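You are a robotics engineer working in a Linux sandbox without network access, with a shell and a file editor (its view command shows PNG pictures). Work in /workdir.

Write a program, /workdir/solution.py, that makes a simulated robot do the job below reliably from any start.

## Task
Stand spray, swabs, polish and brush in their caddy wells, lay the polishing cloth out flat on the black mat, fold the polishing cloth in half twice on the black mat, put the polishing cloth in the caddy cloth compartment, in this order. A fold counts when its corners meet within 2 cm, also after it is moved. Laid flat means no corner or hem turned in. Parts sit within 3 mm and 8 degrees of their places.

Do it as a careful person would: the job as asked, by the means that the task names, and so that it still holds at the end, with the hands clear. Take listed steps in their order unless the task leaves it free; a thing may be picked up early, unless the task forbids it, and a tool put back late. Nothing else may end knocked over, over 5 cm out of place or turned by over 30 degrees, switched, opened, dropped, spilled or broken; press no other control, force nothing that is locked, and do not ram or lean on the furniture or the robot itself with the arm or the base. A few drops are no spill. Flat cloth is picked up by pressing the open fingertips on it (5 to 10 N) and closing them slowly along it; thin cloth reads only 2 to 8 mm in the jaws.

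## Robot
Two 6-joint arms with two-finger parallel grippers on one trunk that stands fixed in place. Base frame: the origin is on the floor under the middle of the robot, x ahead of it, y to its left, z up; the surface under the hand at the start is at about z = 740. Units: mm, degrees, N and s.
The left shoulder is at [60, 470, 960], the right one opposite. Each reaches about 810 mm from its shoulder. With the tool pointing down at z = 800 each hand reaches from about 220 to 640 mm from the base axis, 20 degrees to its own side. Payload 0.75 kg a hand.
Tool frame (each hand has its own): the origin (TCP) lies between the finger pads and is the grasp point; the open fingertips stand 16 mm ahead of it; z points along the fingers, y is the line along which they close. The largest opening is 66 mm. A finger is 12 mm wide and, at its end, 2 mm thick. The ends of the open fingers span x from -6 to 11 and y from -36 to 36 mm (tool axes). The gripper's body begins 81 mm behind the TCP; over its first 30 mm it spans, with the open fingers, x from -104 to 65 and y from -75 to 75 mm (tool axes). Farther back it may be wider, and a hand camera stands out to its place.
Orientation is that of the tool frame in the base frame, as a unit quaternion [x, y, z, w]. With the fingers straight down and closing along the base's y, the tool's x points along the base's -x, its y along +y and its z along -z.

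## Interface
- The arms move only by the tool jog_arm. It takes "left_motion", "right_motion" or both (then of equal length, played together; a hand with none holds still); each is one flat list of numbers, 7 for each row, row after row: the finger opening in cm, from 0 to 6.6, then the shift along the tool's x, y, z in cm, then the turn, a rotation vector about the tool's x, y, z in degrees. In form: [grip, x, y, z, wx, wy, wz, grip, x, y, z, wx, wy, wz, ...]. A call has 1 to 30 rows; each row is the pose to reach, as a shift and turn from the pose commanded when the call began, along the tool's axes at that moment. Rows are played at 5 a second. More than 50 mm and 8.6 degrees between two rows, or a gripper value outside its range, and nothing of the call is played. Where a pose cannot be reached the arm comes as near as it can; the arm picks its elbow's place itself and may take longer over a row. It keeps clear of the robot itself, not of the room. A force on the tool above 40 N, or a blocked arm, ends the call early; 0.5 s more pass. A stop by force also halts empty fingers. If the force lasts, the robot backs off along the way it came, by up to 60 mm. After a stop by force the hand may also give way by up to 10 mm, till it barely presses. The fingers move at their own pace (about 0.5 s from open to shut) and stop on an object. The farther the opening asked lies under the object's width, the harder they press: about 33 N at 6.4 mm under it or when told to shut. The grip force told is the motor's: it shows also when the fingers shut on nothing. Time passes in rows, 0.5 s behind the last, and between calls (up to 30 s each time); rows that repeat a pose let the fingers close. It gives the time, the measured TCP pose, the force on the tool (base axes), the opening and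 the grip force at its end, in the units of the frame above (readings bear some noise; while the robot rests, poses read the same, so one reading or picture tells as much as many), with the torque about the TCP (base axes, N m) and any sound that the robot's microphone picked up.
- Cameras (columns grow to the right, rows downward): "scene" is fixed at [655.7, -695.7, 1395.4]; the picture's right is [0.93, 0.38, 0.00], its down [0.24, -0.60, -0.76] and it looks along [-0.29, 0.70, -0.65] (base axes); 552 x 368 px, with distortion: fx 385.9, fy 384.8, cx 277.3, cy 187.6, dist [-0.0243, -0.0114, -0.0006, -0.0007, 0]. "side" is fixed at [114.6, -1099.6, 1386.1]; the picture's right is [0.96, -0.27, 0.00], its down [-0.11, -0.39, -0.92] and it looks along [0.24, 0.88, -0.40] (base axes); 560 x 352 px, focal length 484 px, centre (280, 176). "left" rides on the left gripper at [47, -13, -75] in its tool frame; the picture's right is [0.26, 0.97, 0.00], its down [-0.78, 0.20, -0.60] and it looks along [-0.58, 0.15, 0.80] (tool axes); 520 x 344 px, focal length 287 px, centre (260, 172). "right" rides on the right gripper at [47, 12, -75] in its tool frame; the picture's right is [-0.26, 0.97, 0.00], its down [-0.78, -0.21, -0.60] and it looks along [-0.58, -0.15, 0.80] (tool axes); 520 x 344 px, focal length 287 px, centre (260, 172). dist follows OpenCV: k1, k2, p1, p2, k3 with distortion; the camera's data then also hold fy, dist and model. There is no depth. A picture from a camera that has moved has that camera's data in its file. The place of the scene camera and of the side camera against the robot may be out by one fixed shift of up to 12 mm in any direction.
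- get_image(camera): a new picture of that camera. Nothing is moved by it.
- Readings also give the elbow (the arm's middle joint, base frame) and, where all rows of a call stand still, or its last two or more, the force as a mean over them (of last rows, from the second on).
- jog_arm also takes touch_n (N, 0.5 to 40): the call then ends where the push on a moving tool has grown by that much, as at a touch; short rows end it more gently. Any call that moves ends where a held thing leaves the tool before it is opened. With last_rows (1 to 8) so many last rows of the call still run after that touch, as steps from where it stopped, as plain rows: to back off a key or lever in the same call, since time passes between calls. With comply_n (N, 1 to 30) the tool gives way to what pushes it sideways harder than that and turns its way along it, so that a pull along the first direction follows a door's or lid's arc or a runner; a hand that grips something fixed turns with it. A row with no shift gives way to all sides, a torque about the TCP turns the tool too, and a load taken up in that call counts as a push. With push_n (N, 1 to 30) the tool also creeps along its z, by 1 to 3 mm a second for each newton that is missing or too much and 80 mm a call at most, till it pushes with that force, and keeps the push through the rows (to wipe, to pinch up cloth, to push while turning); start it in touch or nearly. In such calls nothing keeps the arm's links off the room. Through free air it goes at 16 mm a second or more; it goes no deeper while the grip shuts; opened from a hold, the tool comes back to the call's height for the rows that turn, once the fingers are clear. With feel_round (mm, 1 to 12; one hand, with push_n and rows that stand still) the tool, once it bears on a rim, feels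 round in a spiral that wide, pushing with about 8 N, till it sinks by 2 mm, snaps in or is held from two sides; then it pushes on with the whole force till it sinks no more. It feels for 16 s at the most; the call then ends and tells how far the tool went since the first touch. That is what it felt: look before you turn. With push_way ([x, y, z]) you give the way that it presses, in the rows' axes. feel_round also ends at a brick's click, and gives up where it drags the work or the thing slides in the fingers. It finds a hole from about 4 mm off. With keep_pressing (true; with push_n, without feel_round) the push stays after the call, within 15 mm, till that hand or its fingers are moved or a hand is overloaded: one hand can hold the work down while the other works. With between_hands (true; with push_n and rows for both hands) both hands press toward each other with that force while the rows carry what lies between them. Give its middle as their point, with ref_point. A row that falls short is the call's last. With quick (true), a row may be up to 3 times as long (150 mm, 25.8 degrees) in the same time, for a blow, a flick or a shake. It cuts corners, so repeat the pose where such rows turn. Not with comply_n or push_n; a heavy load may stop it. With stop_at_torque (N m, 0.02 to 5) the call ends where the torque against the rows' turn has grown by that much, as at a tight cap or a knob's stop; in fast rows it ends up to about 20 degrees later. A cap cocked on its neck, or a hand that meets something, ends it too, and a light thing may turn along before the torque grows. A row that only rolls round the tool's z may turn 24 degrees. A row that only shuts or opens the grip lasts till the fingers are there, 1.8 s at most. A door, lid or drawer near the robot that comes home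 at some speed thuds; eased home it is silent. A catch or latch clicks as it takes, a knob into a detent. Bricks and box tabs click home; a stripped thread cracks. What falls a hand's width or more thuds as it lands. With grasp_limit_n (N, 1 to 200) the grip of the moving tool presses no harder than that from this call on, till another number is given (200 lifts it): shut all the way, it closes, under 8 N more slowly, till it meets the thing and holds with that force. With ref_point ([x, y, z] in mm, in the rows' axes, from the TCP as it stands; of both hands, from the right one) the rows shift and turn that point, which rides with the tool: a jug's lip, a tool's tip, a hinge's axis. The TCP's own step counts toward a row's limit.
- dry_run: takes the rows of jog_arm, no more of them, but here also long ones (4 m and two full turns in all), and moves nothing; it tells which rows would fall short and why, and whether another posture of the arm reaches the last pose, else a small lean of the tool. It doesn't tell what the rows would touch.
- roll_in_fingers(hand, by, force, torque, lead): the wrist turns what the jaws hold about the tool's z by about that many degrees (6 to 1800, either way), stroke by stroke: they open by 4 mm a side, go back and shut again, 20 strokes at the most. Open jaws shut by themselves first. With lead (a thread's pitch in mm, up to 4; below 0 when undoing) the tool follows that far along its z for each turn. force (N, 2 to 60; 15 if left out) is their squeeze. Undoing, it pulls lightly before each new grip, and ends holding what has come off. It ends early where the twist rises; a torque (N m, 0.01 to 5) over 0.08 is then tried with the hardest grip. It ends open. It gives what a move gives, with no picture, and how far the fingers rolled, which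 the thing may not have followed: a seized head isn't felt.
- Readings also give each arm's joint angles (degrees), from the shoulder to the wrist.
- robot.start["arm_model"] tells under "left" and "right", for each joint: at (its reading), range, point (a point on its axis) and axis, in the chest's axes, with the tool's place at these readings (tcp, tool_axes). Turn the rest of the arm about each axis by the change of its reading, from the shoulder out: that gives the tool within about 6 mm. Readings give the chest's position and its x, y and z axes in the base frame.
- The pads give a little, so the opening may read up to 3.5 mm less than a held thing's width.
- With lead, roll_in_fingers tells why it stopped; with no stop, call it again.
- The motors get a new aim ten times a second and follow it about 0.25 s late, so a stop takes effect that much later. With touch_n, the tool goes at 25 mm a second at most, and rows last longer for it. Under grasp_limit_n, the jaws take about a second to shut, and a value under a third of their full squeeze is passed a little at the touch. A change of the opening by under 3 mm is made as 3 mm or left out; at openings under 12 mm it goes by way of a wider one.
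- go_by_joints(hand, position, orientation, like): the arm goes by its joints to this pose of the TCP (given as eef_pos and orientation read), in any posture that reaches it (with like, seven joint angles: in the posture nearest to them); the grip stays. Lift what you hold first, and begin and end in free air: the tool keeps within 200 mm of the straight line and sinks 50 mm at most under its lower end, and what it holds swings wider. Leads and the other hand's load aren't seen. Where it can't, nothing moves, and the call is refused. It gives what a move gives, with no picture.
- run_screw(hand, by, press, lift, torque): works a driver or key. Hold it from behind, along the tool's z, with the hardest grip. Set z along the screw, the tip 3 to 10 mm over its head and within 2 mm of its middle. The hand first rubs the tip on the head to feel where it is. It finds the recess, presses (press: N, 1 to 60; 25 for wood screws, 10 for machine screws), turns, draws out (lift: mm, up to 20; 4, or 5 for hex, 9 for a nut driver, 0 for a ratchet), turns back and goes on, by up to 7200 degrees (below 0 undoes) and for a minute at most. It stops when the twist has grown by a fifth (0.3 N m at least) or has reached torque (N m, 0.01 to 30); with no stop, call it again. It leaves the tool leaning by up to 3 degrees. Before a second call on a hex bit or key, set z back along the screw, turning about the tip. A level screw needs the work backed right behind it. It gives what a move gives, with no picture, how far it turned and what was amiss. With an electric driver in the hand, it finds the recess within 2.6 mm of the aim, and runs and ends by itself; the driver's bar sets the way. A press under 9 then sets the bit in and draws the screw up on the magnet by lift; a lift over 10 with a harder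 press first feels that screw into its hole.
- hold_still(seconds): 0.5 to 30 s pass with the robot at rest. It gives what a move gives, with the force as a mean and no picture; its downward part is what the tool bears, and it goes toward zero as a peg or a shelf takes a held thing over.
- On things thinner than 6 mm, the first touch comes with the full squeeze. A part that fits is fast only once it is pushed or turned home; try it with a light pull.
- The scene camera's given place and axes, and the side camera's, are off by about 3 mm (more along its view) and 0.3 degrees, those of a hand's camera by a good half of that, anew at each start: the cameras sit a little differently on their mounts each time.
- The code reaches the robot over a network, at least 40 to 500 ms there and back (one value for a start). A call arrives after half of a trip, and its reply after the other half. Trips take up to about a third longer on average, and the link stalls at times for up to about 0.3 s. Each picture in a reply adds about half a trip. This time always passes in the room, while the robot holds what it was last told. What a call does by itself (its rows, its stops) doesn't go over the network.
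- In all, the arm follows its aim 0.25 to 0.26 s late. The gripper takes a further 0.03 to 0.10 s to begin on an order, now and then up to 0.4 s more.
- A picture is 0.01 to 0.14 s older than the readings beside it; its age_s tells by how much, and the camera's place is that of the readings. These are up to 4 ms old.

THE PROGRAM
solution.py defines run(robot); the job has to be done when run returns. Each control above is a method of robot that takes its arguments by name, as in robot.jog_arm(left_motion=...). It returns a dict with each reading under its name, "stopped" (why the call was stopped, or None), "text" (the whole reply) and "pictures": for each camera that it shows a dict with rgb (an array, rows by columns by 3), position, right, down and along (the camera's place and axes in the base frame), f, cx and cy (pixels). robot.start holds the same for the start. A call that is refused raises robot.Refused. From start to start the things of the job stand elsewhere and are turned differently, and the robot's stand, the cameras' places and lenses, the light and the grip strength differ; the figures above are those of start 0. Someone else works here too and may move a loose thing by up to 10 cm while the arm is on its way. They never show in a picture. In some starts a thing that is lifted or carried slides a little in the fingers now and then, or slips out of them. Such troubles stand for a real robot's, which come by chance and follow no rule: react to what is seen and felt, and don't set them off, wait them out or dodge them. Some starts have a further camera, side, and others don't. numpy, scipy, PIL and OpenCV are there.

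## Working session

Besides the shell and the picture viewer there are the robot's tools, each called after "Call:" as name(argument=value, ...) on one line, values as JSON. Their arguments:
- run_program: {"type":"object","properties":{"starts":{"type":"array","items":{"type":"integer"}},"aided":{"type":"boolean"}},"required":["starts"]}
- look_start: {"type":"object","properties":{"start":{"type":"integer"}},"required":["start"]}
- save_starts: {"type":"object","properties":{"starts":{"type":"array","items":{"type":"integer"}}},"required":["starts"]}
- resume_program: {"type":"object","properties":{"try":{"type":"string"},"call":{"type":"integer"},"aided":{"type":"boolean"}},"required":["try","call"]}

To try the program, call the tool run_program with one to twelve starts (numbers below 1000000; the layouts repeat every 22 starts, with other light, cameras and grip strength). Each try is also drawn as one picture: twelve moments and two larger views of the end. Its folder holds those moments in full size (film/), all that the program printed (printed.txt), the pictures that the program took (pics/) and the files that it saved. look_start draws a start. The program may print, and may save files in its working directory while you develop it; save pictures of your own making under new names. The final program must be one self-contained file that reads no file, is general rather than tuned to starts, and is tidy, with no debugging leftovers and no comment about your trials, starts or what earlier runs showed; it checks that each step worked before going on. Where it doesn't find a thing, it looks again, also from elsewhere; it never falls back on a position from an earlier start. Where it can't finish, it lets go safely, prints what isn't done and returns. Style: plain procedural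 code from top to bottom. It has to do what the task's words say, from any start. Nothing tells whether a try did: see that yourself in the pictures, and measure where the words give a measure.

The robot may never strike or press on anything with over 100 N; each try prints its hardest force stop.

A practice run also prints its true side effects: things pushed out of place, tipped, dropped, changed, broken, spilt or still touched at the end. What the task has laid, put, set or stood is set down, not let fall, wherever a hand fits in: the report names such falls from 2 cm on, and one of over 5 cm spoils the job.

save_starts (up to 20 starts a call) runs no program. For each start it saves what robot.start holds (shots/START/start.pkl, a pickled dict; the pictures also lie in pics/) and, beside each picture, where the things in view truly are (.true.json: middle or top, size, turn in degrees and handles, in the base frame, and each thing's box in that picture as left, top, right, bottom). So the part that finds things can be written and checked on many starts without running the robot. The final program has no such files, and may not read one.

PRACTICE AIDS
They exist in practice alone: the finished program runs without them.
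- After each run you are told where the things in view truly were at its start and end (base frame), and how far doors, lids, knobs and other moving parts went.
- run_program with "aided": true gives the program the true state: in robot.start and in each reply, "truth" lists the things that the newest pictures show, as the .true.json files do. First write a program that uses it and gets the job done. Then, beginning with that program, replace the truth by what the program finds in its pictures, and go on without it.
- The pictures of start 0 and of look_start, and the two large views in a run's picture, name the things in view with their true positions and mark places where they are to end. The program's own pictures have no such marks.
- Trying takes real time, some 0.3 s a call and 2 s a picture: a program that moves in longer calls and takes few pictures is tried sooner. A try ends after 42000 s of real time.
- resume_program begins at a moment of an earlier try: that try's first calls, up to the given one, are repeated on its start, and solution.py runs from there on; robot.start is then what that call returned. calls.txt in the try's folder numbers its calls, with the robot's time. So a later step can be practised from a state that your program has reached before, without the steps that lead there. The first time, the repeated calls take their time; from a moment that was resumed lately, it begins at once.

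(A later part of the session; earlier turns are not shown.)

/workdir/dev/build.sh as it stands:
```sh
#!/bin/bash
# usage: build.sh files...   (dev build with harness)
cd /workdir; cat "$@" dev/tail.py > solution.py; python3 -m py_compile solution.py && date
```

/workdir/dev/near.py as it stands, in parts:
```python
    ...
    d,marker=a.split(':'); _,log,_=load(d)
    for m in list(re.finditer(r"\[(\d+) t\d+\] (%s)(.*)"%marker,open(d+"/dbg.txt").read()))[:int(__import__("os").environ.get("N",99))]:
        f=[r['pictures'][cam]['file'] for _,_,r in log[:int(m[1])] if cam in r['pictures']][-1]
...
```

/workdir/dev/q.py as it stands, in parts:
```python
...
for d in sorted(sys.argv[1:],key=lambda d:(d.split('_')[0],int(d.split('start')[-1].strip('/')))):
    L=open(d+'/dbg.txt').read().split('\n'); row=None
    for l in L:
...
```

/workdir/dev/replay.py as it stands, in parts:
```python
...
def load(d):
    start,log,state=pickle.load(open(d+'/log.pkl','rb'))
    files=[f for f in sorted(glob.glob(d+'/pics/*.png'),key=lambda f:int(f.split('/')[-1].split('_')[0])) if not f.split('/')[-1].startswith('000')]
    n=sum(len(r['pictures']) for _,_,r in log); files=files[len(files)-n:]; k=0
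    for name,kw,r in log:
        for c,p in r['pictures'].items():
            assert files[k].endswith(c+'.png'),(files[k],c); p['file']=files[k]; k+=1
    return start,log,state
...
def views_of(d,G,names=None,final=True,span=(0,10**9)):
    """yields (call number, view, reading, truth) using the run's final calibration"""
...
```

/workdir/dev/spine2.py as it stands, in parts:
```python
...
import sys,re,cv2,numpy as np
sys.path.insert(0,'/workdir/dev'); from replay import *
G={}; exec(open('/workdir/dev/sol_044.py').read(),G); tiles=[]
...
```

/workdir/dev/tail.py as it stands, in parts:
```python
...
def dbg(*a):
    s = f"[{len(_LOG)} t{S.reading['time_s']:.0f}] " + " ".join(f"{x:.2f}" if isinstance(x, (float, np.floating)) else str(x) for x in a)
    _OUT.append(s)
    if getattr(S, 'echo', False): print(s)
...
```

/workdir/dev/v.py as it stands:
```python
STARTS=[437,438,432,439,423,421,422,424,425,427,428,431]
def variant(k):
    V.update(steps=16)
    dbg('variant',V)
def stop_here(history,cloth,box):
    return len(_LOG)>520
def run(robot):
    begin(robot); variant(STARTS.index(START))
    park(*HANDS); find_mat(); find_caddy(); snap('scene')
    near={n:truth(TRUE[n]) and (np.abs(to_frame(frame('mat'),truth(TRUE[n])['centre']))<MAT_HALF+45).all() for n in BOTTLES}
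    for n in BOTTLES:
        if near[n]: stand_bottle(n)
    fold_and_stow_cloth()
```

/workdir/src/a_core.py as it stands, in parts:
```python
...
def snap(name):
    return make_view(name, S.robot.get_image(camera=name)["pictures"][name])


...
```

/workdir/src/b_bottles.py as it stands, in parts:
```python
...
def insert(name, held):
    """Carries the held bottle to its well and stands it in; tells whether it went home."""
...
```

```bash
cd /workdir && cat > dev/ridge.py <<'EOF'
"""ridge.py out cam marker index crop scale run:start ...: picture before the index-th marker line ahead of 'half'"""
import sys,re,cv2,numpy as np
sys.path.insert(0,'/workdir/dev'); from replay import *
out,cam,marker,idx,crop,scale,cols=sys.argv[1:8]; x0,y0,x1,y1=map(int,crop.split(',')); tiles=[]
for a in sys.argv[8:]:
    d='runs/'+a.replace('_','_start'); _,log,_=load(d); T=open(d+'/dbg.txt').read()
    if '] half' in T and marker!='lay': T=T[:T.index('] half')+30]
    if marker=='lay': T=T[T.index('] half'):]
    for i in idx.split(','):
        m=list(re.finditer(r"\[(\d+) t\d+\] (%s)(.*)"%marker,T))[int(i)]
        f=[r['pictures'][cam]['file'] for _,_,r in log[:int(m[1])+2*(marker=='lay')] if cam in r['pictures']][-1]
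        im=cv2.imread(f).astype(np.float32)[y0:y1,x0:x1]; b,g,r=np.moveaxis(im,-1,0); k=((b-r)>25)&(b>90); L=cv2.GaussianBlur(im.mean(2),(0,0),0.8)
        if k.sum()>100: e=np.clip(165+(L-np.median(L[k]))*1.8,30,255); im=np.where(k[...,None],np.stack([e,e*0.9,e*0.7],-1),im)
        im=cv2.resize(im.astype(np.uint8),None,fx=float(scale),fy=float(scale),interpolation=cv2.INTER_AREA)
        cv2.putText(im,a+' '+(m[2]+m[3])[:24],(4,14),0,0.45,(0,255,255),1); tiles.append(im)
cols=int(cols); tiles+=[tiles[0]*0]*(-len(tiles)%cols)
cv2.imwrite(out,np.vstack([np.hstack(tiles[i:i+cols]) for i in range(0,len(tiles),cols)]))
EOF
python dev/ridge.py view/a.png right air -1 60,0,460,300 0.8 5 045_422 045_425 045_437 044_374 040_145 045_423 045_432 045_439 044_371 044_395
```

```text
(no output)
```

View /workdir/view/a.png

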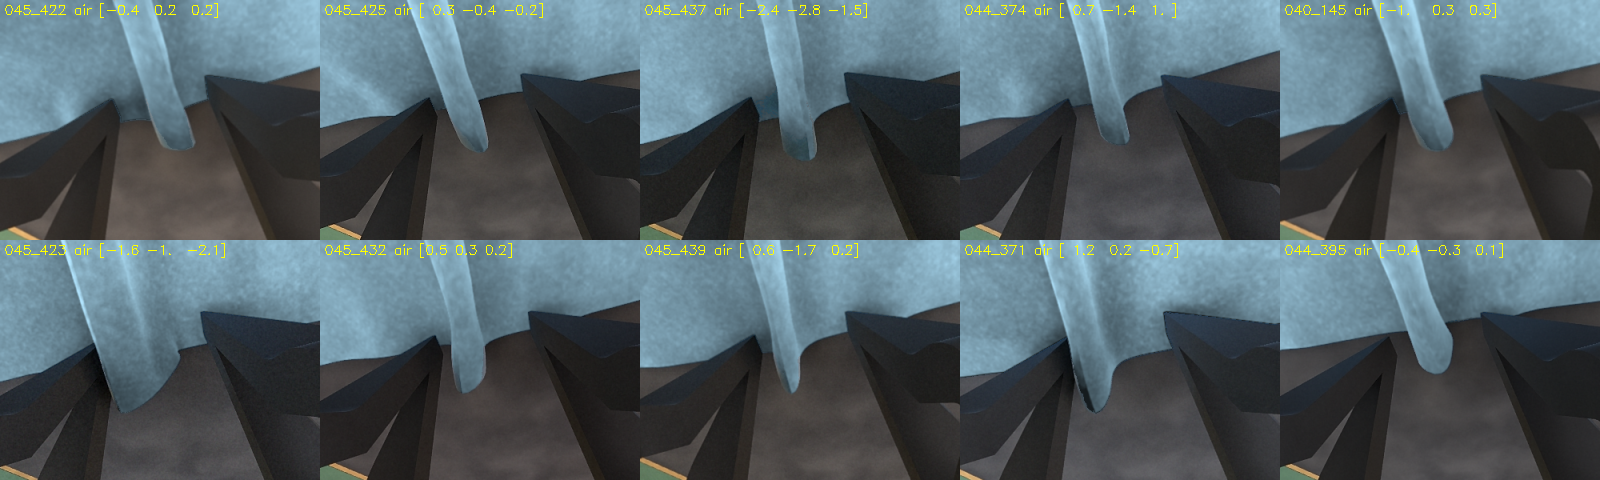

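```bash
cd /workdir && cat > dev/drawn.py <<'EOF'
"""drawn.py rundirs: how far each corner is drawn in at each station; crest offset; result"""
import sys,re,cv2,numpy as np
sys.path.insert(0,'/workdir/dev'); from replay import *
G={}; exec(open('/workdir/dev/sol_044.py').read(),G)
def corners(log,n):
    for _,_,r in log[:n][::-1]:
        for t in r.get('truth',[]):
            if t['name'].startswith('polishing') and 'scene' in r['pictures']: return np.array(t['own_corners'])
def crest(v):
    p,ax=G['pose']('right'); fw=-G['unit'](ax[:2,0]); side=ax[:2,1]
    s=np.arange(0,130,1.); y=np.arange(-19,19.1,0.5)
    c=np.nan_to_num(G['cloth_layers']([v],p[:2]+s[:,None,None]*fw+y[:,None]*side,740+36.)[0])>0.5
    k=np.flatnonzero(c.sum(1)>3)
    if not len(k): return np.nan
    k=k.max(); return (c[max(k-2,0):k+1]*y).sum()/c[max(k-2,0):k+1].sum()
for d in sorted(sys.argv[1:]):
    L=open(d+'/dbg.txt').read().split('\n'); log=None; out=None
    for l in L:
        m=re.match(r'\[(\d+) t\d+\] (.*)',l)
        if not m: continue
        n,w=int(m[1]),m[2]
        if w.startswith('SEE'):
            c=re.findall(r'\((-?\d+),(-?\d+),(-?\d+)\)',l)
            if out and '|' in out:
                if len(c)==4: c=np.array(c,int); e=(c[1]+c[2]-c[0]-c[3])/2; out+=' => d%+.1f gap%d'%((e[0]-e[1])/4,(c[2]+c[3]-c[0]-c[1])[0]/2)
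                else: out+=' => '+w.split()[1]
                print(out)
            out=None
            if w.split()[1] in('fold1','straighten'):
                log=log or load(d)[1]; c0=corners(log,n); u=G['unit']((c0[0]+c0[3]-c0[1]-c0[2])[:2]); out=d[5:8]+'_'+d.split('start')[-1]
        elif out and w.startswith('air'):
            for _,v,r,_ in views_of(d,G,['right'],span=(n,n)): out+=' ^%+3.0f'%crest(v)
        elif out and w.startswith(('TRY tip','lifted','step')):
            dr=((corners(log,n)-c0)[:,:2]@u)*[-1,1,1,-1]; out+=(' %s'%re.search(r'\d+\.\d',w)[0] if w.startswith('step') else '')+' %2.0f,%2.0f/%2.0f,%2.0f |'%tuple(dr[[0,3,1,2]])
EOF
python dev/drawn.py runs/040_* runs/042_* runs/043_* runs/044_* runs/045_* 2>&1 | cut -c1-170
```

```text
040_132  6, 4/ 2, 3 | ^ -7 3.4 16,16/16,12 | ^-14 3.1 20,20/22,17 | ^-12 3.6 25,25/32,26 | ^ +3 3.9 36,44/39,36 | => d-1.8 gap5
040_132  5, 8/ 6, 7 | ^+10 3.1 12,16/20,22 | ^-16 4.2 23,32/24,28 | ^ -1 4.5 37,52/38,50 | ^+nan 5.0 37,51/42,66 | => d-1.2 gap-11
040_134 10, 9/11,11 | ^ +5 4.6 22,22/21,21 | ^-10 3.4 27,26/30,27 | ^ -9 3.8 42,42/38,36 | ^-10 3.8 45,46/37,35 | => d+3.1 gap8
040_135  0,-0/10, 6 | ^ -8 3.3 18, 5/18, 6 | ^-17 3.3 23,11/28, 9 | ^-17 7.0 25,15/35, 8 | ^+nan 3.7 29,15/45,12 | => d-2.1 gap26
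040_139  7, 6/ 6, 6 | ^ +3 3.3 18,16/16,12 | ^-10 3.0 31,28/24,19 | ^-10 3.0 37,33/47,41 | ^ -8 4.0 41,38/42,37 | => d+0.1 gap8
040_139  6, 6/ 6, 4 | ^ -8 3.0 16,12/20,14 | ^-16 3.0 25,20/21,15 | ^-18 4.0 47,45/25,18 | ^-11 5.0 51,48/30,25 | => d-1.6 gap11
040_141  2, 1/ 8, 2 | ^-11 3.1 20, 3/21, 4 | ^-14 3.1 23, 9/26, 6 | ^ -9 3.4 28,13/45,11 | ^+nan 2.1 28,14/43, 9 | ^ -0 3.5 37,22/45,12 | ^-17 3.3 39,23/51,24 | ^-17 4.5 
040_143  0, 3/ 6, 5 | ^ -2 9.4  4, 6/14,14 | ^ -5 9.2  8,11/19,19 | ^ -4 9.1  9,14/21,23 | ^+nan 2.2  7,15/22,28 | ^ -4 6.0 14,21/31,37 | ^ +3 6.0 17,25/36,43 | ^ -1 4.6 
040_145  7, 7/ 6, 6 | ^ +7 3.2 17,13/13,15 | ^-12 3.8 26,18/25,27 | ^ -7 3.2 38,32/35,44 | ^ -2 4.2 38,32/37,45 | => d+0.1 gap6
040_145  5, 6/ 2, 4 | ^ -4 3.2 12,14/15,19 | ^-18 3.8 22,30/21,38 | ^-17 9.3 35,43/24,40 | ^ -9 6.7 37,45/24,41 | => d+5.9 gap-21
040_146  7, 6/ 6, 4 | ^ -1 3.3 17,15/16,10 | ^ -3 3.3 28,26/20,14 | ^ -6 3.6 34,32/29,21 | ^ -8 4.0 43,42/41,35 | => d+2.0 gap12
040_146  8,10/ 5, 7 | ^+15 3.6 14,17/16,20 | ^+15 3.0 23,29/24,32 | ^+14 6.3 23,28/31,39 | ^ +8 7.9 22,28/39,50 | => d-7.9 gap-12
040_149  8, 5/ 6, 4 | ^ +2 3.8 17,14/14,10 | ^ -8 3.6 19,16/24,17 | ^ -1 2.9 26,24/26,20 | ^ +1 4.0 29,28/35,27 | => d-1.5 gap11
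040_149  2, 4/ 8, 8 | ^+14 3.8 11,16/14,16 | ^+16 5.2 17,22/25,33 | ^+16 5.7 18,24/40,50 | ^ +6 3.8 24,26/46,54 | => d-13.4 gap-12
042_596 10,10/ 9,10 | ^+17 3.8 21,21/20,18 | ^+14 3.5 36,35/39,36 | ^ +7 3.8 41,41/40,37 | ^-12 3.8 51,51/41,39 | => d+3.2 gap2
042_605 17,17/15,16 | ^ +5 3.2 32,34/30,29 | ^-15 2.9 37,38/34,32 | ^-11 3.1 42,44/40,38 | ^-10 3.8 52,54/48,45 | => d-1.0 gap3
042_618  4, 4/ 5, 5 | ^-10 2.9 16,10/11, 5 | ^-15 3.6 22,16/19, 6 | ^-12 7.0 27,21/24, 5 | => slip
042_627 16,15/17,16 | ^+10 3.2 26,26/24,21 | ^-14 3.8 34,35/27,24 | ^ +7 3.4 45,46/40,34 | ^ +8 3.7 52,50/37,32 | => d+1.1 gap7
042_662  6, 7/-0,-0 | ^ -0 3.0 20,14/14,13 | ^-17 3.8 19,14/27,24 | ^ -6 4.3 22,17/38,32 | ^+nan 2.4 25,20/40,35 | => slip
042_671  9, 3/ 7, 2 | ^ -4 3.1 27, 8/18, 5 | ^-17 3.1 29, 9/25,10 | ^-13 8.5 33,13/28,11 | => slip
042_684  6, 5/ 3, 2 | ^+17 3.2 15,15/12,10 | ^+16 2.9 25,24/19,16 | ^ +9 3.6 39,40/34,30 | ^ +6 6.1 46,45/38,34 | => slip
042_693  8, 9/ 9, 7 | ^+11 4.6 16,17/16,13 | ^ -1 3.4 22,21/24,20 | ^ -0 3.0 33,31/28,24 | ^ -9 3.9 40,39/42,37 | => slip
042_706  3, 3/ 5, 5 | ^+14 3.1 12,12/12,10 | ^+13 3.6 30,28/16,13 | ^ +7 3.2 39,39/34,27 | ^ +9 4.1 46,45/43,39 | => slip
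042_715  7, 6/ 8, 6 | ^ +4 4.1 14,13/19,14 | ^-16 3.7 22,21/25,18 | ^-14 3.3 36,43/40,33 | ^ +1 3.7 37,43/40,33 | => slip
043_728  7, 7/14,12 | ^ +8 3.1 24,11/22,14 | ^ +9 3.1 34,12/39,21 | ^-11 3.4 37,11/40,19 | ^+nan 0.0 41,11/40,19 | => slip
043_737 17,16/13,11 | ^+10 4.7 27,27/22,18 | ^-13 3.5 38,39/27,23 | ^ -8 3.9 42,44/44,37 | ^+nan 4.7 44,46/39,34 | => slip
043_737  9, 9/ 9,10 | ^+11 4.7 22,21/19,19 | ^ +2 4.3 31,31/25,25 | ^ -1 3.1 33,36/39,40 | ^ +1 5.1 38,41/34,34 | => slip
043_737  7, 6/ 7, 7 | ^ +9 4.3 18,17/14,12 | ^ -0 3.1 20,19/20,18 | ^ +0 3.1 35,35/31,27 | ^ +4 3.9 40,40/35,34 | => d+0.1 gap3
043_750  6, 2/12, 9 | ^-14 3.8 20, 9/24, 9 | ^-13 2.9 38,25/40,22 | ^-13 4.8 51,36/58,37 | ^+nan 3.2 66,46/54,34 | => slip
043_759 10, 3/10, 3 | ^ -2 3.5 23, 8/20, 6 | ^ -9 2.5 32,11/27,11 | ^-12 6.2 39,16/33,15 | => slip
043_759 12,14/10,10 | ^ -3 4.0 20,26/13,13 | ^ -5 3.5 22,27/20,22 | ^ -1 4.2 42,29/20,21 | ^ -3 5.5 38,32/19,21 | => slip
043_772 10, 2/14, 4 | ^ +2 2.7 29, 1/26, 2 | ^ -0 2.6 48, 1/44, 2 | ^ -4 4.1 56, 1/58, 1 | ^+nan 0.0 74, 1/57, 1 | => slip
043_781 13,14/19,20 | ^ -9 5.6 26,27/35,36 | => slip
044_371  6, 6/ 5, 5 | ^ -9 3.2 17,17/18,13 | ^-11 3.7 24,23/21,17 | ^-11 3.2 33,31/31,26 | ^-15 3.9 41,40/37,36 | => d+2.5 gap8
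044_372  5, 3/ 4, 5 | ^ +3 4.2 16, 9/11, 7 | ^-17 4.2 24,18/24,11 | ^-13 3.1 40,29/34,20 | ^-11 3.4 44,32/31,17 | => d+0.1 gap17
044_374  3, 3/ 2, 4 | ^ -5 3.1 14,12/13,14 | ^-11 3.7 17,15/22,22 | ^ -1 4.1 26,22/29,29 | ^ +1 4.8 30,26/38,38 | => d+0.0 gap8
044_379  6, 6/ 3, 3 | ^ -9 3.7 21,17/16,16 | ^ -5 2.8 21,17/25,26 | ^ +4 4.0 30,25/25,24 | ^ -1 5.6 37,30/32,29 | => slip
044_379  9, 9/ 9, 9 | ^ +2 4.0 28,27/18,16 | ^ -5 3.7 31,30/25,23 | ^ -6 3.7 38,37/38,39 | ^ -6 3.7 42,41/37,37 | => d+0.2 gap7
044_382  6, 6/ 2, 3 | ^-11 3.1 23,23/21,20 | ^ -4 3.4 27,27/27,25 | ^ +2 3.6 39,43/38,35 | ^ -2 3.9 41,44/40,37 | => d-2.1 gap8
044_386  6, 5/12,10 | ^ +2 2.8 31,31/24,13 | ^ -4 3.4 35,35/34,20 | ^ +2 3.6 39,40/40,24 | ^ +4 3.9 41,43/40,26 | => d+3.2 gap14
044_395 11, 8/ 7, 8 | ^ -7 3.4 22,20/17,16 | ^-10 3.1 38,31/21,18 | ^-14 3.1 45,38/38,38 | ^ -1 3.4 42,37/40,38 | => d+5.1 gap11
044_416  4, 3/ 3, 4 | ^ -7 3.8 20,14/14,10 | ^-16 3.4 31,23/25,19 | ^-16 3.8 40,35/35,31 | ^-16 4.2 42,37/36,41 | => d+0.1 gap13
045_421 10, 9/ 6, 6 | ^-10 3.0 31,27/19,19 | ^+15 3.6 40,37/24,24 | ^+11 3.3 50,47/41,26 | ^+nan 2.6 49,46/40,36 | => slip
045_421  9, 8/13,10 | ^+11 4.0 23,14/27,19 | ^ +8 3.6 37,24/34,25 | ^+14 3.6 45,34/32,23 | ^+11 4.0 49,37/34,26 | => d+2.4 gap17
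045_422  6, 4/ 4, 5 | ^ +2 4.5 16,14/13,12 | ^-15 3.4 20,18/21,20 | ^ -5 4.4 24,22/30,27 | ^ +6 4.2 38,37/37,37 | => d-0.9 gap5
045_423  8, 5/ 2, 3 | ^ +0 3.9 20,16/18,20 | ^ +2 3.0 34,27/21,21 | ^-13 3.7 40,33/35,41 | ^-16 3.9 55,41/29,37 | => d+3.8 gap11
045_424  7, 4/ 4, 3 | ^ +6 4.8 15,13/11,10 | ^-15 3.2 18,16/19,15 | ^-14 3.8 24,24/28,21 | ^ -4 4.2 29,29/36,25 | => d-1.5 gap10
045_425  6, 6/ 7, 6 | ^+10 4.2 12,11/16,14 | ^ -2 3.9 16,15/24,22 | ^ +1 3.6 39,38/35,33 | ^ -0 4.2 40,39/38,36 | => d+1.2 gap5
045_427  4, 4/ 5, 4 | ^ -8 4.3 15,15/16,15 | ^-15 3.2 22,22/24,22 | ^ -7 3.5 38,41/34,32 | ^ -3 3.8 41,43/35,33 | => d+2.5 gap17
045_428  5, 6/ 6, 6 | ^ +7 4.0 14,13/18,15 | ^-10 4.0 20,20/22,20 | ^ -8 4.0 34,32/31,28 | ^-13 4.0 43,41/35,33 | => d+0.6 gap11
045_431  3, 3/ 4, 4 | ^ -4 3.7 20,16/14,12 | ^-17 3.7 27,21/24,19 | ^-11 5.3 35,27/37,27 | => slip
045_431  9, 9/ 8, 8 | ^ -3 3.7 18,17/19,18 | ^ -2 3.4 28,24/30,26 | ^ +4 3.7 35,30/31,23 | ^ +1 3.7 35,31/35,27 | => d-1.2 gap16
045_432  5, 5/ 7, 7 | ^+11 4.2 13,12/13,12 | ^ -5 3.7 27,25/18,16 | ^-11 2.9 35,37/29,26 | ^ -9 4.0 38,40/37,33 | => d+3.2 gap10
045_437  5, 5/ 3, 3 | ^ -7 4.1 17,17/16,13 | ^-12 3.2 21,20/23,19 | ^-10 3.7 26,26/32,24 | ^ -2 3.9 39,46/39,34 | => d-0.8 gap9
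045_438  4, 3/ 4, 3 | ^ -4 3.4 14,13/13,10 | ^+17 3.4 37,34/21,16 | ^+14 5.5 44,42/30,24 | => slip
045_438 13,12/10,10 | ^+10 3.4 21,21/19,18 | ^+13 3.6 41,41/30,28 | ^+14 3.6 41,41/35,33 | ^+nan 9.9 41,43/33,33 | => slip
045_439  4, 3/ 1, 2 | ^ +2 4.4 13,12/12,11 | ^ -2 4.0 21,20/16,14 | ^ -2 3.3 30,29/21,18 | ^ -7 4.4 37,38/37,32 | => d+0.5 gap10
```

```bash
cd /workdir && wc -l src/*.py dev/v.py dev/common.py dev/tail.py && cat dev/b.sh
```

```text
  604 src/a_core.py
  367 src/b_bottles.py
  365 src/c_hands.py
  138 src/c_see.py
  433 src/d_cloth.py
   26 src/z_main.py
   13 dev/v.py
   25 dev/common.py
   44 dev/tail.py
 2015 total
cd /workdir; dev/build.sh src/a_core.py src/b_bottles.py src/c_see.py src/c_hands.py src/d_cloth.py src/z_main.py dev/common.py ${1:-dev/v.py}
```

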